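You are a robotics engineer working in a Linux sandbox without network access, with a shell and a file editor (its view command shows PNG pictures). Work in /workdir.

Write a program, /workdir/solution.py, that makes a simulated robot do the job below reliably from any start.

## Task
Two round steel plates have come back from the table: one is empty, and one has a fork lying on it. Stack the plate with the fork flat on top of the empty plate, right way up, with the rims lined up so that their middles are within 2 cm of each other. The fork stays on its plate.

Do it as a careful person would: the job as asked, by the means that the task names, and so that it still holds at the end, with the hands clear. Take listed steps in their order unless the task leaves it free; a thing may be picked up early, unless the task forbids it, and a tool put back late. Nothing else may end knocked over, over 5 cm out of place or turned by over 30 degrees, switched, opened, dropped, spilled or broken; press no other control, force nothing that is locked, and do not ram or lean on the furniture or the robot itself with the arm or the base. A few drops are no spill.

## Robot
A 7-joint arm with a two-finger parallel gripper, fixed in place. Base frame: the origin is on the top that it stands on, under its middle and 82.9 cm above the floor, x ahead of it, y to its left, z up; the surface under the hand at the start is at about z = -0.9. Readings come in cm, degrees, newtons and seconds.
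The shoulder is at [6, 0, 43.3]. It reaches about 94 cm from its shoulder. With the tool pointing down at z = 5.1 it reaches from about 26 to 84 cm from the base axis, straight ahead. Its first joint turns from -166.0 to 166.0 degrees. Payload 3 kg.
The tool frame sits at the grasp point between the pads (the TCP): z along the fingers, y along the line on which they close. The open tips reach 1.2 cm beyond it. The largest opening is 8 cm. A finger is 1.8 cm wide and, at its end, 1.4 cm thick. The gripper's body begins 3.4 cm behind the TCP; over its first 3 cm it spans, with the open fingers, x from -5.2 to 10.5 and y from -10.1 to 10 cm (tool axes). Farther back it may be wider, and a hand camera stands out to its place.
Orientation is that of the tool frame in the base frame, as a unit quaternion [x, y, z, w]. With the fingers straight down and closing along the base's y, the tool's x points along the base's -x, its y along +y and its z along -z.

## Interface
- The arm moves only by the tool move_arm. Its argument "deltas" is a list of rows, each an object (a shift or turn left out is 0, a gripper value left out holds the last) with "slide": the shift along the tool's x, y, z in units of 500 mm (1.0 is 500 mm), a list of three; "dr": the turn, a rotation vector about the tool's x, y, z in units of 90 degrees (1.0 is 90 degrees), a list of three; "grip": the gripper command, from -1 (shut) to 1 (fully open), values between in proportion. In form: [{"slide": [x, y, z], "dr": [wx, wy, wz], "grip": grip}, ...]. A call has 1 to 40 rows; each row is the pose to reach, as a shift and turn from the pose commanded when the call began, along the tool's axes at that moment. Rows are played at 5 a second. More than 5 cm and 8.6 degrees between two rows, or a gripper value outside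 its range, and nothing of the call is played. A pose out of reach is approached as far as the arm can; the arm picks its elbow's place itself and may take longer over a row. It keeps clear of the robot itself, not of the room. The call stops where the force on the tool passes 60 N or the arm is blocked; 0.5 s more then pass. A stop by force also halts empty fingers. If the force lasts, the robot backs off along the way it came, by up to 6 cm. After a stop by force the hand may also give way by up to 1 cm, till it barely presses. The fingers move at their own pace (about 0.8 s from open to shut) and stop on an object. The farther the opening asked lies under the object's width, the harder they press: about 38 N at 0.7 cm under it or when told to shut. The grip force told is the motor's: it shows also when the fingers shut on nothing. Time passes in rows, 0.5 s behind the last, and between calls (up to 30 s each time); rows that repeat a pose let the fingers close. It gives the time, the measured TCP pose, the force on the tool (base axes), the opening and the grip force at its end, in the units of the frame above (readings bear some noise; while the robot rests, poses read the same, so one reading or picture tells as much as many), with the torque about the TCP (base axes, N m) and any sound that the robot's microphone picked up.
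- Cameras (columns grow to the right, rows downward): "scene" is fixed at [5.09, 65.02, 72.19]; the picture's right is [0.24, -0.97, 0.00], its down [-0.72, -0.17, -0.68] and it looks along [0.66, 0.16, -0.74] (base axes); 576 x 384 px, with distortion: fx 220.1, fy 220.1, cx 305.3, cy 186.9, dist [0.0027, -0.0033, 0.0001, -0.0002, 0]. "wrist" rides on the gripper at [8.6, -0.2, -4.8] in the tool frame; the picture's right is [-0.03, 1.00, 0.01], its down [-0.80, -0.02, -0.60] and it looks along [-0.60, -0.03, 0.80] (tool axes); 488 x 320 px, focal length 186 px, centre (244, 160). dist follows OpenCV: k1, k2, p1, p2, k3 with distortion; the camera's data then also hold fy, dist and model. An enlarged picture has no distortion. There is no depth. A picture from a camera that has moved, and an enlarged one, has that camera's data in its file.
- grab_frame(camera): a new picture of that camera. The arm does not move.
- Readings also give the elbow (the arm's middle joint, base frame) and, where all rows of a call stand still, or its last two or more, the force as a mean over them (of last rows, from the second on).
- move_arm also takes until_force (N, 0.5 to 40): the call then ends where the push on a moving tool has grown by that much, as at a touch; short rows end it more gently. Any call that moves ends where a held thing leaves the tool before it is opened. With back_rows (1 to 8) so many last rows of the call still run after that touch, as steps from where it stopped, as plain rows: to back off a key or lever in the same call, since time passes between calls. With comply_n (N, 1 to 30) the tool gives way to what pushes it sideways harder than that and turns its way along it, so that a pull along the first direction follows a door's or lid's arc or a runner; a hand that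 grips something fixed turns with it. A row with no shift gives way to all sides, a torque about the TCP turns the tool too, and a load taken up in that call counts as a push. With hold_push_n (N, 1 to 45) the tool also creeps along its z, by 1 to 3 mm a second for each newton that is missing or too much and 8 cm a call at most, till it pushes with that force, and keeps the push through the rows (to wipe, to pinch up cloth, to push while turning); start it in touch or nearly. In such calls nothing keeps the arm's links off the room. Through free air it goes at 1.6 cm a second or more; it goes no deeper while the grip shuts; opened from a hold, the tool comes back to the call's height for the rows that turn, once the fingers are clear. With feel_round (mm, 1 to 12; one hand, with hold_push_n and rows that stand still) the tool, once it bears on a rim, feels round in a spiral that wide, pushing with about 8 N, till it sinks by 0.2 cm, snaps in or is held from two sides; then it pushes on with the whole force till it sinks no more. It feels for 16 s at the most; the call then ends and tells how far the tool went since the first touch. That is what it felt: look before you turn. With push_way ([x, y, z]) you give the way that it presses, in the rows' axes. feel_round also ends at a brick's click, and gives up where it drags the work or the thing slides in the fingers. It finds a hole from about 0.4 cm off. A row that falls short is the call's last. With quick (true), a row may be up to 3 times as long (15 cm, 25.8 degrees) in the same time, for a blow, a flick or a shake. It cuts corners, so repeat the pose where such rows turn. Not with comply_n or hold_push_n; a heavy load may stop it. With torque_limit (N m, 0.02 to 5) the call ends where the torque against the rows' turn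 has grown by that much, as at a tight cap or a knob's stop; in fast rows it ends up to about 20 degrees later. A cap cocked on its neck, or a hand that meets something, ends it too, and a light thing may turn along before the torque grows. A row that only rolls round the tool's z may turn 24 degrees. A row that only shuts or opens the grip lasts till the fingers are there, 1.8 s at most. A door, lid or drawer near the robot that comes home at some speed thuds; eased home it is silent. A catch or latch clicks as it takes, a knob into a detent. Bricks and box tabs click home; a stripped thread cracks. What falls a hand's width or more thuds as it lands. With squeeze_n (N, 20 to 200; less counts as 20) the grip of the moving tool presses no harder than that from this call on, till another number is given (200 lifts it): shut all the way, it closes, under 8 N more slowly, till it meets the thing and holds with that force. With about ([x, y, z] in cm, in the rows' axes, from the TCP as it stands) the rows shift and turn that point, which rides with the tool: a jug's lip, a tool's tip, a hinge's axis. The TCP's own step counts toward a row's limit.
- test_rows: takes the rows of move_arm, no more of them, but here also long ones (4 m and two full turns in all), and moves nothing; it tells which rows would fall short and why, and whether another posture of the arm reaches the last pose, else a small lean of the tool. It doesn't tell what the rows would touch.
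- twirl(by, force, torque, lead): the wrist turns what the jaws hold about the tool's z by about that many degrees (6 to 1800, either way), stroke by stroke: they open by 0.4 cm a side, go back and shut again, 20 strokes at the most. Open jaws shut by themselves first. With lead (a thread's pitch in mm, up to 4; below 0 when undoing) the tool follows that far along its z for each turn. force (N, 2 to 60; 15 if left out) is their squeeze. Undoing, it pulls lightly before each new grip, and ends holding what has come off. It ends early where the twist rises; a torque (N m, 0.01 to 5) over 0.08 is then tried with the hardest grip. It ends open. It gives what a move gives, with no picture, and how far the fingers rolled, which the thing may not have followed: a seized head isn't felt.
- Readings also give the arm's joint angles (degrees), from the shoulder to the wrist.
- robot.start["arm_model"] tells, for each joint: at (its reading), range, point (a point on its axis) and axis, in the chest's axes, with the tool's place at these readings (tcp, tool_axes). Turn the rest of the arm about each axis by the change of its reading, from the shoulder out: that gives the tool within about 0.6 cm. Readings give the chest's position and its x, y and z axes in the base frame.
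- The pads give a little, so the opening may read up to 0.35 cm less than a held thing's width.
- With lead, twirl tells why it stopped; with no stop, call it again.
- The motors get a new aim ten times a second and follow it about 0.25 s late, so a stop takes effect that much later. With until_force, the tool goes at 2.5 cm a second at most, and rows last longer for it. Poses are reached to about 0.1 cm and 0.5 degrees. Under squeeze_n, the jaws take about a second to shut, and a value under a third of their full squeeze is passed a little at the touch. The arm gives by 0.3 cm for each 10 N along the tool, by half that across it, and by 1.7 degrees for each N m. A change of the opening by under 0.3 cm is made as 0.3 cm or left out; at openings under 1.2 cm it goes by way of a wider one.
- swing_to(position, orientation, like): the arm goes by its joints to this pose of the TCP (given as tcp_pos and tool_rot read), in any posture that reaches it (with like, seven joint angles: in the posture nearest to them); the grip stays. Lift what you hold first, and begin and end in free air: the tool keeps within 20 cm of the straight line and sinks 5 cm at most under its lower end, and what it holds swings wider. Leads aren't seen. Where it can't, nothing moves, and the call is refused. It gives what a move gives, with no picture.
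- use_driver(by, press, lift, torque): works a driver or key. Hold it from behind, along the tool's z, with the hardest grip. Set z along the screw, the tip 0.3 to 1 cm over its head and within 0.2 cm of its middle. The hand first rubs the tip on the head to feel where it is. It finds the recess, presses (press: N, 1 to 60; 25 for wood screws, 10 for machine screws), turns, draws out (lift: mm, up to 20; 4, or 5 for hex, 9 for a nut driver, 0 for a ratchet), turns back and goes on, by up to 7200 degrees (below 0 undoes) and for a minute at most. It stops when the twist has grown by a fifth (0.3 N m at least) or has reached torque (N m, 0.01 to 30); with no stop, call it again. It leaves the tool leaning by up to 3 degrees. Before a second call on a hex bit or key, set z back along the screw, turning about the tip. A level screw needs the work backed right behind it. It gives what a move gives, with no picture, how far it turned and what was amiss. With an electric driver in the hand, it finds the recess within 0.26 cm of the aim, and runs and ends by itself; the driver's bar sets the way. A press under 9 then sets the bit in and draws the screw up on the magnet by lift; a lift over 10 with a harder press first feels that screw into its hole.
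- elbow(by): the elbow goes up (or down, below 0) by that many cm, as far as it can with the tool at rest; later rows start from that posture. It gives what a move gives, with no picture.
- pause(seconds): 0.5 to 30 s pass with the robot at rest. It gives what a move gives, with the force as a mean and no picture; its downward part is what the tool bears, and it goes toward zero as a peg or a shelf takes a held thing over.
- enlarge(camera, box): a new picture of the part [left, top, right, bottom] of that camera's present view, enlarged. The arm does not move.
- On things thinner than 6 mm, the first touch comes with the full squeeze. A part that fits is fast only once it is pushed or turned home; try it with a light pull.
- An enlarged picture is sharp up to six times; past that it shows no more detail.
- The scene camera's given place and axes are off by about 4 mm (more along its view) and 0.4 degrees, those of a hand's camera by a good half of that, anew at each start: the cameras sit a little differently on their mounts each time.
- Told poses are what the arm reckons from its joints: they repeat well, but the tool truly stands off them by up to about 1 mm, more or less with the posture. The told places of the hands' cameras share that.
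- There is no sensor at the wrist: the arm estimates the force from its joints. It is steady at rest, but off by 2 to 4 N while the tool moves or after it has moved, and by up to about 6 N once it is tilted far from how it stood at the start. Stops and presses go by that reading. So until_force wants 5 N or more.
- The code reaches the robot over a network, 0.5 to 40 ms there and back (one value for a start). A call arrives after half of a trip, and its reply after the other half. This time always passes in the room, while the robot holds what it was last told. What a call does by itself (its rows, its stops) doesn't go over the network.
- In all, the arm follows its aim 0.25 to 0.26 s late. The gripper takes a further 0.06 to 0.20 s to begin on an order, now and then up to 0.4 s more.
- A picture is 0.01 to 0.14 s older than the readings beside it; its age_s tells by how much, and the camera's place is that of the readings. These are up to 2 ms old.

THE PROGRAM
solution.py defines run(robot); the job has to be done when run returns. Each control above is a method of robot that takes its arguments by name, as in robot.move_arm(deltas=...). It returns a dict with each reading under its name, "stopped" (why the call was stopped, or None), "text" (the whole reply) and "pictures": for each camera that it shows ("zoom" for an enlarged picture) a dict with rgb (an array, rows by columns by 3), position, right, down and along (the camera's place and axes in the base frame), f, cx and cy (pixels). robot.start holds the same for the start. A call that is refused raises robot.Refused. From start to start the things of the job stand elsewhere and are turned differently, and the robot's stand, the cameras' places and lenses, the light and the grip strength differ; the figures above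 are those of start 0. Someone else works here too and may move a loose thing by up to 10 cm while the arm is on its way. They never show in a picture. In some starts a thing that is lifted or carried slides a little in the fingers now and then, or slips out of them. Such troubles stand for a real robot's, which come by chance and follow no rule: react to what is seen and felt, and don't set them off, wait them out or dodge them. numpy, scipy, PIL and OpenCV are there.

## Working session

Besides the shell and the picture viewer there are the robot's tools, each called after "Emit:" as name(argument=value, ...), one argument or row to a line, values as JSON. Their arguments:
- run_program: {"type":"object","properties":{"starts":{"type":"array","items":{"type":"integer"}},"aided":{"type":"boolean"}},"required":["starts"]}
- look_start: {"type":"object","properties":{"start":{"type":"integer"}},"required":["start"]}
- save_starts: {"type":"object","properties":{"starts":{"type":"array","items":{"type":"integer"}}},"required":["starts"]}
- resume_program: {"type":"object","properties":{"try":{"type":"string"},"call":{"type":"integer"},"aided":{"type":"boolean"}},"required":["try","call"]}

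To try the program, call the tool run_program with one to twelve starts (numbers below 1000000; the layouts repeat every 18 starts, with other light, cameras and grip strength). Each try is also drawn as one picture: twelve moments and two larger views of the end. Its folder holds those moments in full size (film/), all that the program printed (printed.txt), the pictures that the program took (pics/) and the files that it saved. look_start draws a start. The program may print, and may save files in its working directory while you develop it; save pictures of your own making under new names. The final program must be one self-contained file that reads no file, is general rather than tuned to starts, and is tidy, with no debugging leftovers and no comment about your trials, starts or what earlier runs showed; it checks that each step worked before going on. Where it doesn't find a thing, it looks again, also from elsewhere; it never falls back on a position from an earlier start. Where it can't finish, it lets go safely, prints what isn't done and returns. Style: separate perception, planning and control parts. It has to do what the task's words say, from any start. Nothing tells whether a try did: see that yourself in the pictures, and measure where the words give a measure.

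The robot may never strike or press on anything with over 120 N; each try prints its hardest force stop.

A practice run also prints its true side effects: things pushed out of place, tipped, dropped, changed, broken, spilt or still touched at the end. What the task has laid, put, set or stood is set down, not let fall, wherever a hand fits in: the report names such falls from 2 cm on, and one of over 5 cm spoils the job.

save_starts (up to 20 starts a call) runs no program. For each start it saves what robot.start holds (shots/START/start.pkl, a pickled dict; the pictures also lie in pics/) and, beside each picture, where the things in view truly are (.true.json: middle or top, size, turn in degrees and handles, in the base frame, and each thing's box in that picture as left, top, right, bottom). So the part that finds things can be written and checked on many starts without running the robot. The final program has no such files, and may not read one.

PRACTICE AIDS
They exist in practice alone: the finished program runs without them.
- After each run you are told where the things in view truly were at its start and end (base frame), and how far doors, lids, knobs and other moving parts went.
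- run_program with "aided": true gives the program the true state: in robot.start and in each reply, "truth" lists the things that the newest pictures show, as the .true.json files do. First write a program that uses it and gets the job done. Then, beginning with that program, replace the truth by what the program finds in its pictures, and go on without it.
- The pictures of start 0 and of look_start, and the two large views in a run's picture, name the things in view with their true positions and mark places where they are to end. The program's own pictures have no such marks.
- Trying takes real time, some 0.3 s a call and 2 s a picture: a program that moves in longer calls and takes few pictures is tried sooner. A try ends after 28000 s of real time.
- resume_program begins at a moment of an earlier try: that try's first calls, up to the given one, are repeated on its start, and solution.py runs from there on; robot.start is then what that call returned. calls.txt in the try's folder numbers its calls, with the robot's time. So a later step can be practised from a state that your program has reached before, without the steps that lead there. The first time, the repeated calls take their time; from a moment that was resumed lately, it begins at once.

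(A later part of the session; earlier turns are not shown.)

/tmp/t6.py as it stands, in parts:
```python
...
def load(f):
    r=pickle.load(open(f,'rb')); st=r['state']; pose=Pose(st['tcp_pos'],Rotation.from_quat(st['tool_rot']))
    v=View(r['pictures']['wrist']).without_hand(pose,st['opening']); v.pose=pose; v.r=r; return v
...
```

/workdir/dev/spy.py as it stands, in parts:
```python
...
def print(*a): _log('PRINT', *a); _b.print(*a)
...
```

Emit:
run_program(
  starts=[10,12,13,16,17],
  aided=true,
)

```text
start 10: the program ran to its end; ended at 269 s after 194 calls; force stops 0; side effects: fork was pushed out of place; picture: runs/009_start10/film.png
truly, at the start (base frame, cm): steel plate middle [33.1, 35.0, 1.1], turned -132.0 degrees; steel plate middle [75.2, 49.9, 1.1], turned -44.0 degrees; fork middle [33.1, 35.0, 1.4], turned -132.0 degrees; steel tumbler middle [32.4, 10.6, 4.5], turned -113.0 degrees; tea strainer middle [43.0, 22.0, 2.3], turned -132.0 degrees
truly, at the end (base frame, cm): steel plate middle [75.3, 50.2, 2.8], turned -121.0 degrees; steel plate middle [75.2, 50.3, 1.1], turned -43.0 degrees; steel tumbler middle [32.4, 10.6, 4.5], turned -113.0 degrees; steel tumbler middle [28.3, -1.1, 4.5], turned -132.0 degrees; tea strainer middle [43.0, 22.0, 2.3], turned -132.0 degrees; teaspoon middle [19.7, -11.9, 0.4], turned -132.0 degrees; lemon middle [26.8, -13.2, 2.1], turned -102.0 degrees
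truly, parts that move: rice cooker heat dial turns from 210 (shut) to 0 (open) degrees: 210 at the start, 210 to 210 on the way, 210 at the end; blender speed dial turns from 0 (shut) to 120 (open) degrees: 0 at the start, 0 to 0 on the way, 0 at the end; red gas valve turns from 90 (shut) to 0 (open) degrees: 0 at the start, 0 to 0 on the way, 0 at the end
DROP 20.6 a [55.2, 54.0, 2.5] -129 8 | b [75.2, 49.9, 1.1] -44 0 | f [51.5, 55.1, 2.2] -125 8 0.0
Setback: the plate slipped out of the fingers.
Setback: the fork is not seen in its place on the plate.
Setback: the hand has no clear place within reach at the plates.
Setback: the hand has no clear place within reach at the plates.
Setback: the hand has no clear place within reach at the plates.
Setback: the arm did not arrive (out of reach).
Setback: the arm did not arrive (out of reach).
Not done: the plate with the fork is not stacked flat on the empty plate.
TRUE [ 0.1 -0.1  1.7] tilt 2 fork [-5.6  1.5  0. ]

start 12: the program ran to its end; ended at 294 s after 202 calls; force stops 0; side effects: none; picture: runs/009_start12/film.png
truly, at the start (base frame, cm): steel plate middle [32.9, 23.9, 0.6], turned -138.0 degrees; steel plate middle [75.5, 32.8, 0.6], turned -55.0 degrees; small steel bowl middle [60.0, 20.6, 1.4], turned -93.0 degrees; tea strainer middle [41.3, 9.9, 1.9], turned -138.0 degrees; tea pan middle [49.5, 0.4, 4.3], turned -142.0 degrees; fork middle [32.9, 23.9, 0.8], turned -138.0 degrees; rice cooker heat dial middle [65.8, 0.5, 4.6], turned to 210.0 degrees (shut 210.0, open 0.0); top left drawer unit drawer middle [55.9, 27.9, -13.6], slid to 0.0 (shut 0.0, open 47.5); rice cooker lid middle [73.1, -7.7, 17.1], turned -138.0 degrees; steel tumbler middle [29.5, -3.9,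 3.9], turned -138.0 degrees; blender speed dial middle [87.6, 18.1, 7.8], turned to 0.0 degrees (shut 0.0, open 120.0); rice cooker middle [73.1, -7.7, 7.0], turned -138.0 degrees; rice tin lid middle [46.6, -17.6, 8.9], turned 165.0 degrees; blender jug middle [91.9, 9.5, 24.6], turned -138.0 degrees
truly, at the end (base frame, cm): steel plate middle [75.9, 32.7, 2.3], turned -130.0 degrees; steel plate middle [75.9, 32.7, 0.6], turned -56.0 degrees; fork middle [75.7, 32.5, 2.5], turned -132.0 degrees; small steel bowl middle [60.0, 20.6, 1.4], turned -93.0 degrees; blender speed dial middle [87.6, 18.1, 7.8], turned to 0.0 degrees (shut 0.0, open 120.0); sponge middle [68.7, 62.5, 1.0]; top left drawer unit drawer middle [55.9, 27.9, -13.6], slid to 0.0 (shut 0.0, open 47.5); tea pan middle [49.5, 0.4, 4.3], turned -142.0 degrees; blender jug middle [91.9, 9.5, 24.6], turned -138.0 degrees; rice cooker heat dial middle [65.8, 0.5, 4.6], turned to 210.0 degrees (shut 210.0, open 0.0); tea strainer middle [41.3, 9.9, 1.9], turned -138.0 degrees; dish cloth middle [93.4, 52.7, -0.6], its own corners [[94.5, 69.3, -0.6], [77.3, 54.6, -0.4], [92.0, 37.0, -0.6], [109.3, 51.7, -0.5]], 100% lying open
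truly, parts that move: rice cooker heat dial turns from 210 (shut) to 0 (open) degrees: 210 at the start, 210 to 210 on the way, 210 at the end; top left drawer unit drawer slides from 0 (shut) to 475 (open) mm: 0 at the start, 0 to 0 on the way, 0 at the end; blender speed dial turns from 0 (shut) to 120 (open) degrees: 0 at the start, 0 to 0 on the way, 0 at the end; kitchen spray bottle trigger turns from 0 (shut) to 20 (open) degrees: -0 at the start, -0 to -0 on the way, -0 at the end; blender drive turns from 0 (shut) to 180 (open) degrees: -0 at the start, -0 to -0 on the way, -0 at the end; second left drawer unit drawer slides from 0 (shut) to 475 (open) mm: 0 at the start, 0 to 0 on the way, 0 at the end; top sink unit drawer slides from 0 (shut) to 475 (open) mm: 0 at the start, 0 to 0 on the way, 0 at the end
DROP 17.0 a [63.5, 44.7, 2.3] -133 10 | b [75.5, 32.8, 0.6] -55 0 | f [63.2, 44.5, 2.5] -135 10 0.0
Setback: the plate slipped out of the fingers.
Setback: the fingers met something before they were astride the wall.
Setback: the fingers met something before they were astride the wall.
Setback: the fingers met something before they were astride the wall.
Setback: the fingers met something before they were astride the wall.
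Setback: the fingers met something before they were astride the wall.
The plates are stacked: middles 0.0 cm apart, tilt 1.1 degrees.
TRUE [0.  0.  1.7] tilt 1 fork [-0.2 -0.2  0.2]

start 13: the program ran to its end; ended at 112 s after 79 calls; force stops 0; side effects: none; picture: runs/009_start13/film.png
truly, at the start (base frame, cm): steel plate middle [32.9, 25.7, 0.6], turned -136.0 degrees; steel plate middle [72.3, 34.3, 0.6], turned 142.0 degrees; rice tin lid middle [53.6, -17.4, 8.9], turned -119.0 degrees; tea pan middle [49.5, 2.1, 4.3], turned -140.0 degrees; rice cooker lid middle [74.0, -4.5, 17.1], turned -136.0 degrees; rice cooker heat dial middle [66.5, 3.5, 4.6], turned to 210.0 degrees (shut 210.0, open 0.0); rice tin middle [53.6, -17.4, 4.4], turned -119.0 degrees; lump of jaggery middle [42.9, -16.7, 1.0], turned -162.0 degrees; rice cooker middle [74.1, -4.5, 7.0], turned -136.0 degrees; tea strainer middle [41.7, 12.1, 1.6], turned -136.0 degrees; steel tumbler middle [31.2, 1.0, 4.0], turned -156.0 degrees; lump of jaggery middle [39.3, -15.4, 1.1], turned -150.0 degrees; jaggery bowl middle [40.5, -17.9, 1.1], turned -176.0 degrees; lump of jaggery middle [41.7, -20.3, 1.0], turned -164.0 degrees; lump of jaggery middle [38.0, -19.0, 1.3], turned -163.0 degrees; steel tumbler middle [25.3, -9.8, 4.0], turned -136.0 degrees
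truly, at the end (base frame, cm): steel plate middle [72.4, 34.4, 2.3], turned -138.0 degrees; steel plate middle [72.4, 34.3, 0.6], turned 142.0 degrees; fork middle [72.4, 34.4, 2.5], turned -138.0 degrees; small steel bowl middle [55.3, 22.4, 1.4], turned -151.0 degrees; blender speed dial middle [87.8, 21.7, 7.8], turned to 0.0 degrees (shut 0.0, open 120.0); top left drawer unit drawer middle [55.8, 30.6, -13.5], slid to 0.0 (shut 0.0, open 47.5); sponge middle [67.8, 66.8, 1.0]; tea pan middle [49.5, 2.1, 4.3], turned -140.0 degrees; tea strainer middle [41.7, 12.1, 1.6], turned -136.0 degrees; rice cooker heat dial middle [66.5, 3.5, 4.6], turned to 210.0 degrees (shut 210.0, open 0.0); blender jug middle [92.3, 13.3, 24.6], turned -136.0 degrees
truly, parts that move: rice cooker heat dial turns from 210 (shut) to 0 (open) degrees: 210 at the start, 210 to 210 on the way, 210 at the end; blender speed dial turns from 0 (shut) to 120 (open) degrees: 0 at the start, 0 to 0 on the way, 0 at the end; kitchen spray bottle trigger turns from 0 (shut) to 20 (open) degrees: -0 at the start, -0 to -0 on the way, -0 at the end; blender drive turns from 0 (shut) to 180 (open) degrees: -0 at the start, -0 to -0 on the way, -0 at the end; top left drawer unit drawer slides from 0 (shut) to 475 (open) mm: 0 at the start, 0 to 0 on the way, 0 at the end; second left drawer unit drawer slides from 0 (shut) to 475 (open) mm: 0 at the start, 0 to 0 on the way, 0 at the end; top sink unit drawer slides from 0 (shut) to 475 (open) mm: 0 at the start, 0 to 0 on the way, 0 at the end; second sink unit drawer slides from 0 (shut) to 475 (open) mm: 0 at the start, 0 to 0 on the way, 0 at the end
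DROP 9.6 a [69.5, 43.4, 3.1] -137 0 | b [72.3, 34.3, 0.6] 142 0 | f [69.5, 43.5, 3.4] -137 0 0.0
Setback: the plate slipped out of the fingers.
The plates are stacked: middles 0.0 cm apart, tilt 1.3 degrees.
TRUE [0.  0.1 1.7] tilt 1 fork [0.  0.  0.2]

start 16: the program ran to its end; ended at 323 s after 218 calls; force stops 0; side effects: fork was pushed out of place; picture: runs/009_start16/film.png
truly, at the start (base frame, cm): steel plate middle [29.9, 34.7, 0.3], turned -131.0 degrees; steel plate middle [67.6, 49.1, 0.3], turned -69.0 degrees; fork middle [29.9, 34.7, 0.5], turned -131.0 degrees; tea strainer middle [40.0, 21.7, 1.5], turned -131.0 degrees; small steel bowl middle [55.6, 33.5, 1.0], turned -170.0 degrees; tea pan middle [48.7, 12.1, 3.9], turned -131.0 degrees; steel tumbler middle [32.2, 7.0, 3.6], turned -125.0 degrees; rice tin lid middle [49.4, -3.5, 8.5], turned -139.0 degrees; steel tumbler middle [27.0, -3.1, 3.6], turned -142.0 degrees; top left drawer unit drawer middle [52.3, 41.5, -13.9], slid to 0.0 (shut 0.0, open 47.5); rice tin middle [49.4, -3.5, 4.0], turned -139.0 degrees
truly, at the end (base frame, cm): steel plate middle [68.4, 49.7, 1.9], turned -139.0 degrees; steel plate middle [68.3, 49.7, 0.3], turned -69.0 degrees; fork middle [63.6, 52.6, 2.1], turned -118.0 degrees; small steel bowl middle [55.6, 33.5, 1.0], turned -170.0 degrees; blender lid middle [92.0, 29.3, 35.2], turned -98.0 degrees; blender speed dial middle [84.9, 35.4, 7.5], turned to 0.0 degrees (shut 0.0, open 120.0); tea pan middle [48.7, 12.1, 3.9], turned -131.0 degrees; blender jug middle [90.2, 27.3, 24.3], turned -129.0 degrees; rice cooker heat dial middle [65.3, 15.4, 4.2], turned to 210.0 degrees (shut 210.0, open 0.0); tea strainer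 middle [40.0, 21.7, 1.5], turned -131.0 degrees
truly, parts that move: top left drawer unit drawer slides from 0 (shut) to 475 (open) mm: 0 at the start, 0 to 0 on the way, 0 at the end; blender speed dial turns from 0 (shut) to 120 (open) degrees: 0 at the start, 0 to 0 on the way, 0 at the end; rice cooker heat dial turns from 210 (shut) to 0 (open) degrees: 210 at the start, 210 to 210 on the way, 210 at the end; kitchen spray bottle trigger turns from 0 (shut) to 20 (open) degrees: -0 at the start, -0 to -0 on the way, -0 at the end; second left drawer unit drawer slides from 0 (shut) to 475 (open) mm: 0 at the start, 0 to 0 on the way, 0 at the end; top sink unit drawer slides from 0 (shut) to 475 (open) mm: 0 at the start, 0 to 0 on the way, 0 at the end
Setback: the plate slipped out of the fingers.
Setback: the plate slipped out of the fingers.
Setback: the fork is not seen in its place on the plate.
Setback: the fork is not seen in its place on the plate.
Setback: the fork is not seen in its place on the plate.
Setback: the hand has no clear place within reach at the plates.
Setback: the hand has no clear place within reach at the plates.
Not done: the plate with the fork is not stacked flat on the empty plate.
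TRUE [0.1 0.  1.6] tilt 1 fork [-4.8  2.9  0.2]

start 17: the program ran to its end; ended at 170 s after 117 calls; force stops 0; side effects: none; picture: runs/009_start17/film.png
truly, at the start (base frame, cm): steel plate middle [32.1, 26.2, 0.4], turned -137.0 degrees; steel plate middle [72.4, 31.6, 0.4], turned 145.0 degrees; fork middle [32.1, 26.2, 0.6], turned -137.0 degrees; small steel bowl middle [55.1, 21.8, 1.1], turned -107.0 degrees; tea strainer middle [42.8, 11.7, 1.4], turned -134.0 degrees; tea pan middle [49.3, 0.5, 4.0], turned -132.0 degrees; steel tumbler middle [33.3, -0.6, 3.7], turned -167.0 degrees; rice cooker heat dial middle [65.4, 3.4, 4.3], turned to 210.0 degrees (shut 210.0, open 0.0); top left drawer unit drawer middle [55.1, 30.7, -13.8], slid to 0.0 (shut 0.0, open 47.5)
truly, at the end (base frame, cm): steel plate middle [72.1, 31.9, 2.0], turned -137.0 degrees; steel plate middle [72.1, 31.9, 0.4], turned 144.0 degrees; fork middle [71.0, 31.6, 2.3], turned -140.0 degrees; small steel bowl middle [55.1, 21.8, 1.1], turned -107.0 degrees; blender lid middle [93.2, 14.6, 35.3], turned -137.0 degrees; blender speed dial middle [86.9, 21.4, 7.6], turned to 0.0 degrees (shut 0.0, open 120.0); blender jug middle [91.4, 12.9, 24.4], turned -137.0 degrees; rice cooker heat dial middle [65.4, 3.4, 4.3], turned to 210.0 degrees (shut 210.0, open 0.0); tea pan middle [49.3, 0.5, 4.0], turned -132.0 degrees; rice cooker lid middle [72.9, -4.6, 16.9], turned -137.0 degrees; tea strainer middle [42.8, 11.7, 1.4], turned -134.0 degrees
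truly, parts that move: rice cooker heat dial turns from 210 (shut) to 0 (open) degrees: 210 at the start, 210 to 210 on the way, 210 at the end; top left drawer unit drawer slides from 0 (shut) to 475 (open) mm: 0 at the start, 0 to 0 on the way, 0 at the end; blender speed dial turns from 0 (shut) to 120 (open) degrees: 0 at the start, 0 to 0 on the way, 0 at the end; kitchen spray bottle trigger turns from 0 (shut) to 20 (open) degrees: -0 at the start, -0 to -0 on the way, -0 at the end; blender drive turns from 0 (shut) to 180 (open) degrees: -0 at the start, -0 to -0 on the way, -0 at the end; second left drawer unit drawer slides from 0 (shut) to 475 (open) mm: 0 at the start, 0 to 0 on the way, 0 at the end; top sink unit drawer slides from 0 (shut) to 475 (open) mm: 0 at the start, 0 to 0 on the way, 0 at the end
DROP 22.9 a [52.5, 45.0, 1.3] -138 6 | b [72.5, 31.5, 0.4] 145 0 | f [49.9, 46.4, 1.3] -143 6 0.0
Setback: the plate slipped out of the fingers.
Setback: the fork is not seen in its place on the plate.
The plates are stacked: middles 0.1 cm apart, tilt 1.5 degrees.
TRUE [0.  0.  1.6] tilt 0 fork [-1.1 -0.3  0.3]
```

```bash
cd /workdir && cat > dev/lg.py <<'E'
import sys,re
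L=open(f'/workdir/runs/{sys.argv[1]}/log.txt').read().replace('\n         ',' ').split('\n')
t0,t1=map(float,sys.argv[2:4]); t=0; last=''
for l in L:
    m=re.search(r' t(\d+\.\d)',l)
    if m: t=float(m[1])
    if l.startswith('pic') or not t0<=t<=t1: continue
    if l.startswith('move'):
        h,_,tr=l.partition(' a [')
        if tr==last and 'stopped' not in h and len(sys.argv)<5: continue
        h=re.sub(r'stopped in row (\d+): (.{22}).*',r'STOP\1 \2',h)
        l=h+(' a ['+tr if tr!=last else ''); last=tr
    print(re.sub(r' +',' ',l.replace(',','')).replace('[ ','[')[:230])
E
python3 dev/lg.py 009_start10 95 150; echo; python3 dev/lg.py 009_start12 60 110; echo;  python3 dev/lg.py 009_start16 28 200 | grep -v 'measure_held\|look_again\|measure_lower\|elbow'
```

```text
move n15 t95.5 [62.86 51.81 6.4] F [0.6 -2.0 -3.6] op 0.31 J [37 68 10 69 -44 36 -11] a [74.9 50.2 4.3] -121 3 | b [75.3 49.9 1.1] -43 0 | f [69.4 51.7 4.9] -106 3
## measure_held 0.3s erra [-0.18 -0.3 0.08] tilt 3.6/3 r 12.60 q 0.81 depth -0.08
## measure_lower 0.1s errb [0.04 -0.23 -0.32] tilt 0.0/0 r 12.71 q 0.93 seen 0.25
move n4 t97.4 [63.36 51.62 5.57] F [0.7 -1.3 -2.8] op 0.31 J [39 70 7 68 -46 34 -7] a [75.5 50.1 4.1] -121 0 | b [75.3 49.9 1.1] -43 0 | f [70.0 51.5 4.4] -106 0
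## measure_held 0.3s erra [-0.21 -0.48 0.09] tilt 0.7/0 r 12.60 q 0.91 depth -0.08
## measure_lower 0.1s errb [0.02 -0.23 -0.29] tilt 0.0/0 r 12.71 q 0.93 seen 0.24
move n14 t102.0 [63.48 51.51 4.08] F [0.5 -3.2 -2.7] op 0.29 J [39 71 6 67 -47 32 -7] a [75.7 50.1 3.0] -121 1 | b [75.5 50.1 1.1] -43 0 | f [70.1 51.5 3.1] -105 1
move n4 t103.3 [63.45 51.67 3.75] F [-0.3 -1.3 2.1] op 0.29 J [39 72 6 66 -46 33 -7] a [75.6 50.2 2.8] -121 2 | b [75.5 50.2 1.1] -43 0 | f [70.0 51.6 2.9] -105 2
move n1 t104.7 [63.42 51.63 3.9] F [1.9 -3.0 1.6] op 1.66 J [39 72 6 66 -46 33 -7] a [75.3 50.2 2.8] -121 2 | b [75.2 50.3 1.1] -43 0 | f [69.7 51.7 2.8] -105 2
## measure_lower 0.3s errb [-0.01 -0.38 -0.11] tilt 0.0/0 r 12.71 q 0.81 seen 0.30
PRINT Setback: the fork is not seen in its place on the plate.
elbow t119.4 [55.32 41.8 35.18] [24 17 17 113 -9 39 11] None
## measure_plates 4.1s ['errb [-0.16 -0.1 0.78] tilt 4.6/0 r 12.80 fork 0.67' 'errb [44.44 55.85 -4.22] tilt 20.2/0 r 12.81 fork 0.07']
elbow t128.8 [55.38 41.73 35.14] [24 17 17 113 -8 39 10] None
## measure_plates 3.1s ['erra [-0.4 -0.11 -0.69] tilt 4.6/2 r 12.72 fork 0.64']
## plan_sides 0.0s []
PRINT Setback: the hand has no clear place within reach at the plates.
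elbow t142.2 [49.8 47.59 40.61] [62 9 -18 130 -21 -4 24] None
## measure_plates 3.0s ['errb [-0.08 0.03 0.82] tilt 2.3/0 r 12.74 fork 0.26']

elbow t60.8 [61.67 31.6 33.67] [5 22 27 106 -13 52 13] None
## measure_plates 4.5s ['erra [0.15 0.14 -0.55] tilt 9.9/10 r 12.65 fork 0.87' 'errb [0.17 -0.17 -0.13] tilt 0.7/0 r 12.53 fork 0.05']
move n4 t66.6 [57.6 35.0 33.05] F [0.9 0.1 0.1] op 8.0 J [7 22 30 107 -13 55 5] a [63.5 44.7 2.3] -133 10 | b [75.5 32.8 0.6] -55 0 | f [63.2 44.5 2.5] -135 10
elbow t70.5 [52.12 42.13 33.07] [27 20 16 108 -7 54 9] None
## measure_plates 3.3s ['erra [0.11 -0.22 -0.5 ] tilt 8.8/10 r 12.42 fork 0.81' 'errb [0.11 -0.19 0.08] tilt 0.7/0 r 12.47 fork 0.04']
## plan_sides 0.0s [137.78 140.1 142.78 145.1 ]
test every row is in reach
## look_again 0.1s erra [0.03 0. -0.14] tilt 9.4/10 r 12.48
## look_again 0.2s erra [-0.04 0.11 -0.02] tilt 10.0/10 r 12.43
move n14 t86.8 [54.52 53.03 1.45] F [-0.5 -0.3 1.2] op 2.14 J [48 71 4 68 -38 48 29] STOP13 the force on the tool 
move n4 t88.1 [54.48 53.06 1.45] F [-1.0 0.1 1.8] op 2.14 J [48 71 4 68 -38 48 29] STOP4 the force on the tool 
PRINT Setback: the fingers met something before they were astride the wall.
elbow t99.7 [61.66 31.64 33.61] [21 20 10 107 -5 50 7] None
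## measure_plates 3.9s ['erra [0.01 -0.12 -0.08] tilt 10.0/10 r 12.41 fork 0.86' 'errb [0.04 -0.19 0.1 ] tilt 1.0/0 r 12.44 fork 0.06']
elbow t108.5 [52.09 42.1 33.05] [28 20 15 107 -6 54 9] None
## measure_plates 3.1s ['erra [0.18 -0.11 -0.09] tilt 9.8/10 r 12.55 fork 0.80' 'errb [0.17 -0.2 0.04] tilt 0.6/0 r 12.50 fork 0.04']
## plan_sides 0.0s [142.86 145.13 147.86 145.13]
test every row is in reach

move n1 t31.8 [22.87 32.99 31.85] F [-0.4 -0.9 1.7] op 2.2 J [53 -16 10 152 5 53 4] a [29.9 34.7 0.3] -131 0 | b [67.6 49.1 0.3] -69 0 | f [29.9 34.7 0.5] -131 0
move n1 t40.7 [18.44 38.88 1.22] F [-0.5 -0.2 -0.7] op 0.29 J [61 43 9 133 -82 27 78] a [29.5 33.9 0.3] -135 0 | b [67.6 49.1 0.3] -69 0 | f [29.5 34.0 0.5] -135 0
move n5 t42.4 [18.42 38.9 3.28] F [-1.4 1.1 -2.8] op 0.29 J [60 39 10 135 -81 27 77] a [29.5 33.9 2.3] -135 1 | b [67.6 49.1 0.3] -69 0 | f [29.5 34.0 2.5] -135 1
## plan_route 0.1s [[29.0 34.0 4.0 156.0] [36.0 48.0 4.0 157.0] [47.0 56.0 6.0 157.0] [59.0 58.0 6.0 158.0] [68.0 49.0 6.0 159.0]]
move n13 t45.7 [27.85 55.76 5.2] F [-0.7 0.3 0.8] op 0.0 J [55 51 17 104 -58 40 44] STOP12 the held thing left th a [37.8 48.3 0.3] -137 0 | b [67.6 49.1 0.3] -69 0 | f [37.9 48.4 0.5] -137 0
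PRINT Setback: the plate slipped out of the fingers.
## measure_plates 5.5s ['errb [0.04 -0.08 0.24] tilt 0.2/0 r 12.58 fork 0.03' 'erra [0.1 0.06 0.09] tilt 0.4/0 r 12.65 fork 0.68']
## measure_plates 4.3s ['erra [0.14 0.08 0.19] tilt 0.3/0 r 12.60 fork 0.75' 'errb [0.08 -0.03 0.18] tilt 0.4/0 r 12.54 fork 0.03']
## plan_sides 0.0s [156.57 158.49 161.57 158.49]
test every row is in reach
move n1 t88.2 [26.68 53.29 1.33] F [-0.1 1.0 0.1] op 0.29 J [54 55 17 106 -63 39 54] a [37.6 48.1 0.3] -139 0 | b [67.6 49.1 0.3] -69 0 | f [37.8 48.3 0.5] -138 0
move n8 t90.3 [26.59 53.19 4.86] F [-0.7 1.1 -2.3] op 0.29 J [52 50 19 109 -61 40 52] a [37.5 48.0 3.7] -139 1 | b [67.6 49.1 0.3] -69 0 | f [37.7 48.1 3.9] -138 1
## plan_route 0.1s [[38.0 48.0 5.0 155.0] [44.0 52.0 6.0 156.0] [52.0 55.0 6.0 157.0] [61.0 55.0 6.0 158.0] [68.0 49.0 6.0 158.0]]
move n5 t92.4 [30.0 55.18 5.62] F [-1.3 -0.8 -0.9] op 0.29 J [51 52 19 103 -59 43 46] a [41.0 50.1 4.6] -138 1 | b [67.6 49.1 0.3] -69 0 | f [41.1 50.2 4.9] -137 1
move n16 t94.5 [39.32 59.13 5.77] F [-1.5 1.2 0.4] op 0.0 J [48 60 18 87 -55 46 32] STOP7 the held thing left th a [47.4 52.4 1.6] -142 8 | b [67.7 49.0 0.3] -69 0 | f [44.4 53.5 1.4] -139 8
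PRINT Setback: the plate slipped out of the fingers.
move n1 t95.4 [39.31 59.12 5.75] F [-1.3 0.9 0.0] op 1.69 J [48 60 18 87 -55 46 32] a [47.4 52.4 1.6] -142 8 | b [67.7 49.0 0.3] -69 0 | f [44.2 53.7 1.4] -137 8
## measure_plates 5.9s ['erra [0.08 0.06 0.07] tilt 8.5/8 r 12.70 fork 0.89' 'errb [0.09 0.06 0.14] tilt 0.4/0 r 12.64 fork 0.03']
## measure_plates 4.2s ['erra [0.21 0.07 -0.03] tilt 7.8/8 r 12.72 fork 0.61' 'errb [0.34 0.11 -0.11] tilt 0.3/0 r 12.67 fork 0.04']
## plan_sides 0.0s [156.7 158.45 161.7 158.45]
test every row is in reach
move n13 t135.6 [36.1 57.28 1.2] F [0.7 0.9 1.5] op 2.2 J [69 60 -5 93 -39 31 35] STOP13 the force on the tool 
move n1 t137.7 [36.1 57.31 1.3] F [0.2 1.0 1.1] op 0.29 J [70 60 -5 93 -40 31 36] a [47.4 52.8 1.7] -140 8 | b [67.7 49.0 0.3] -69 0 | f [42.9 55.5 1.2] -124 8
move n9 t140.0 [36.03 57.33 6.1] F [-1.8 0.1 -2.6] op 0.25 J [61 52 3 97 -33 34 24] a [47.2 53.0 3.7] -139 6 | b [67.8 49.0 0.3] -69 0 | f [42.2 56.0 4.5] -120 6
## plan_route 0.1s [[47.0 52.0 6.0 155.0] [51.0 55.0 6.0 156.0] [57.0 56.0 6.0 157.0] [63.0 54.0 6.0 158.0] [68.0 49.0 6.0 158.0]]
move n16 t144.3 [56.25 53.52 6.07] F [-1.1 0.9 -2.9] op 0.25 J [45 63 3 79 -32 32 4] a [67.8 49.9 3.2] -136 7 | b [67.8 49.0 0.3] -69 0 | f [62.9 52.3 4.1] -115 7
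move n4 t146.2 [56.43 53.6 5.13] F [-1.4 1.5 -2.5] op 0.29 J [51 65 -2 76 -34 36 11] a [67.9 49.0 3.6] -140 0 | b [67.8 49.0 0.3] -69 0 | f [63.1 51.8 3.8] -119 0
move n14 t150.0 [56.48 53.62 3.56] F [-1.2 0.7 -1.6] op 0.29 J [51 68 -3 74 -34 36 12] a [67.9 49.0 2.0] -140 0 | b [67.9 49.0 0.3] -69 0 | f [63.2 51.8 2.2] -119 0
move n4 t151.3 [56.48 53.66 3.15] F [-0.2 0.3 0.8] op 0.25 J [51 68 -3 73 -34 35 12] a [67.9 49.1 1.9] -140 2 | b [67.8 49.1 0.3] -69 0 | f [63.2 51.9 2.0] -119 2
PRINT Setback: the fork is not seen in its place on the plate.
## measure_plates 5.5s ['erra [0.16 0.01 -0.14] tilt 3.5/2 r 12.71 fork 0.64']
## measure_plates 4.6s ['erra [0.18 0.04 -0.24] tilt 4.1/2 r 12.71 fork 0.66']
## plan_sides 0.0s [273.38 273.5 278.38 273.5 ]
test every row is in reach
```

```bash
cd /workdir && python3 dev/lg.py 009_start16 190 208 all | cut -c1-130| head -12;  grep -h '^elbow' runs/009_start10/log.txt | head -12;  python3 dev/lg.py 009_start17 128 150 | cut -c1-200;  python3 - <<'E'
import pickle,cv2,numpy as np
ims=[]
for s in (10,16):
    P=[p for p in pickle.load(open(f'/workdir/runs/009_start{s}/data.pkl','rb'))['P'] if 'look_over' in p['who']]
    ims.append(cv2.resize(P[13 if s==10 else 19]['pic']['rgb'][:220,120:370,::-1],None,fx=2,fy=2,interpolation=cv2.INTER_CUBIC))
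cv2.imwrite('/workdir/m0.png',np.hstack(ims))
E
```

```text
move n27 t195.1 [68.74 36.91 14.41] F [-2.4 1.1 -0.9] op 2.23 J [3 56 30 91 -11 29 -156] a [67.9 49.1 1.9] -140 2 | b [67.8 49.1 0
## look_again 0.1s erra [-0.15 0.04 0.08] tilt 2.1/2 r 12.71
move n5 t196.8 [68.39 35.72 6.22] F [-0.5 0.3 -1.3] op 2.23 J [4 65 27 86 -13 26 -157] 
## look_again 0.2s erra [-0.09 -0.01 0.19] tilt 2.0/2 r 12.63
move n13 t200.1 [68.51 36.78 3.26] F [-1.3 1.2 -0.6] op 2.23 J [7 70 26 80 -14 27 -157] 
move n1 t201.3 [68.51 36.79 3.29] F [-1.9 1.5 0.7] op 0.43 J [7 70 26 80 -14 27 -157] a [68.3 49.1 1.9] -142 1 | b [68.2 49.2 0.3]
move n6 t203.0 [68.49 36.76 5.66] F [-0.9 0.7 -3.4] op 0.43 J [5 67 28 82 -13 30 -157] a [68.3 49.1 4.2] -142 1 | b [68.2 49.2 0.3
## measure_held 0.3s erra [-0.3 0.18 -0.03] tilt 0.8/1 r 12.63 q 0.78 depth -0.18
## plan_route 0.1s [[68.0 49.0 6.0 272.0] [68.0 49.0 6.0 272.0] [68.0 49.0 6.0 273.0] [68.0 49.0 6.0 273.0] [68.0 49.0 6.0 274.0]]
move n3 t204.7 [68.65 36.81 6.03] F [-0.2 0.7 -2.6] op 0.43 J [4 68 29 82 -13 30 -159] a [68.2 49.1 4.7] -141 1 | b [68.2 49.2 0.3
## measure_held 0.3s erra [-0.33 0.24 -0.04] tilt 0.5/1 r 12.63 q 0.77 depth -0.13
## measure_lower 0.1s errb [-0.13 -0.03 0.07] tilt 0.0/0 r 12.64 q 0.94 seen 0.29
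elbow t8.2 [55.48, 41.58, 35.17] [ 56  17 -17 113   6  38   1] None
elbow t18.2 [24.31, 32.46, 32.22] [ 66 -18  -6 154  -1  50   8] None
elbow t61.1 [55.2, 41.89, 35.09] [ 28  17  13 113  -8  39  10] None
elbow t70.7 [43.76, 49.34, 32.96] [ 35  20  19 108  -8  54  10] None
elbow t119.4 [55.32, 41.8, 35.18] [ 24  17  17 113  -9  39  11] None
elbow t128.8 [55.38, 41.73, 35.14] [ 24  17  17 113  -8  39  10] None
elbow t142.2 [49.8, 47.59, 40.61] [ 62   9 -18 130 -21  -4  24] None
elbow t150.8 [55.22, 41.9, 35.11] [ 40  16   1 113  -2  39   6] None
elbow t164.2 [49.49, 47.9, 40.69] [ 74  10 -27 132  -1  -5   7] None
elbow t172.7 [55.1, 41.89, 35.18] [ 58  17 -18 113   6  39   1] None
elbow t186.5 [49.61, 47.75, 40.64] [ 80  10 -29 131  18  -5  -9] None
elbow t195.4 [55.2, 41.89, 35.18] [ 57  17 -17 113   6  39   0] None
move n4 t128.1 [68.05 29.99 33.01] F [-0.4 -0.2 -0.5] op 7.94 J [9 32 20 90 -12 61 7] a [72.1 31.9 2.0] -137 0 | b [72.1 31.9 0.4] 144 0 | f [68.8 33.7 2.3] -141 0
elbow t130.3 [60.7 31.89 33.08] [10 22 23 105 -10 55 11] None
## measure_plates 4.1s ['erra [0.16 0.02 -0.36] tilt 1.3/0 r 12.75 fork 0.86']
test every row is in reach
move n14 t146.1 [69.64 34.18 2.43] F [-0.8 -0.2 3.9] op 2.23 J [17 70 16 70 -22 42 0] a [72.1 31.9 2.0] -137 0 | b [72.1 31.9 0.4] 144 0 | f [68.8 33.7 2.2] -141 0
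move n1 t147.2 [69.69 34.16 2.43] F [0.1 -1.6 2.7] op 0.69 J [17 70 16 70 -22 42 0] a [71.7 32.4 2.0] -137 0 | b [71.7 32.4 0.4] 144 0 | f [68.9 33.6 2.3] -141 0
move n13 t149.8 [71.4 32.58 2.43] F [-0.7 -0.1 3.5] op 0.69 J [16 72 15 67 -22 44 -3] STOP11 the force on the tool a [71.7 32.4 2.0] -137 0 | b [71.7 32.4 0.4] 144 0 | f [70.6 32.0 2.3] -141 0
```

View /workdir/m0.png

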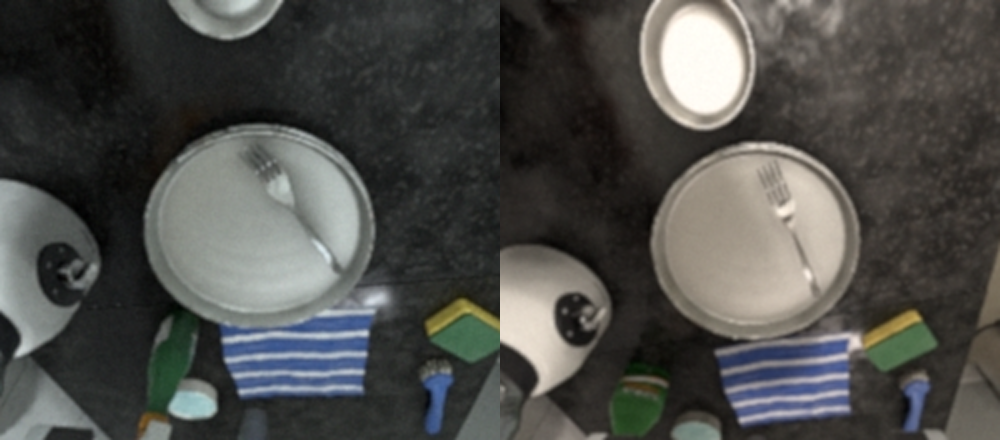

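```bash
cd /workdir && python3 - <<'E'
import re,numpy as np
for run,j in(('009_start16',(90.2,27.4)),('008_start17',(91.4,12.9))):
    R=[]
    for l in open(f'runs/{run}/log.txt'):
        m=re.match(r'move n\d+ t([\d.]+) \[(.*?)\].* J (\[.*\])',l)
        if m: p=np.array(eval(m[2])); R.append((np.hypot(*(p[:2]-j)).round(1),m[1],p.tolist(),m[3]))
    for r in sorted(R)[:2]: print(run,*r)
E
python3 dev/lg.py 009_start16 139 147 | grep measure_held; python3 dev/lg.py 009_start16 208 400 | grep 'plan_sides'
```

```text
009_start16 15.9 220.8 [75.86, 34.32, 28.52] [   0   53   34   72   -9   54 -160]
009_start16 15.9 221.9 [75.86, 34.31, 30.06] [   0   52   34   71   -8   56 -159]
008_start17 15.1 95.8 [77.29, 18.4, 25.03] [ -27   57   51   85  -27   49 -157]
008_start17 15.2 97.8 [77.29, 18.45, 24.95] [ -27   57   51   85  -27   49 -157]
## measure_held 0.3s erra [0. -0.91 1.18] tilt 4.0/6 r 12.59 q 0.68 depth 0.12
## measure_held 0.3s erra [-0.06 0.05 0.28] tilt 6.8/7 r 12.59 q 0.87 depth -0.06
## measure_held 0.3s erra [-0.06 0.12 0.2 ] tilt 0.5/0 r 12.59 q 0.85 depth -0.08
## plan_sides 0.0s [152.91 158. 157.91 158. ]
## plan_sides 0.0s []
## plan_sides 0.0s []
```

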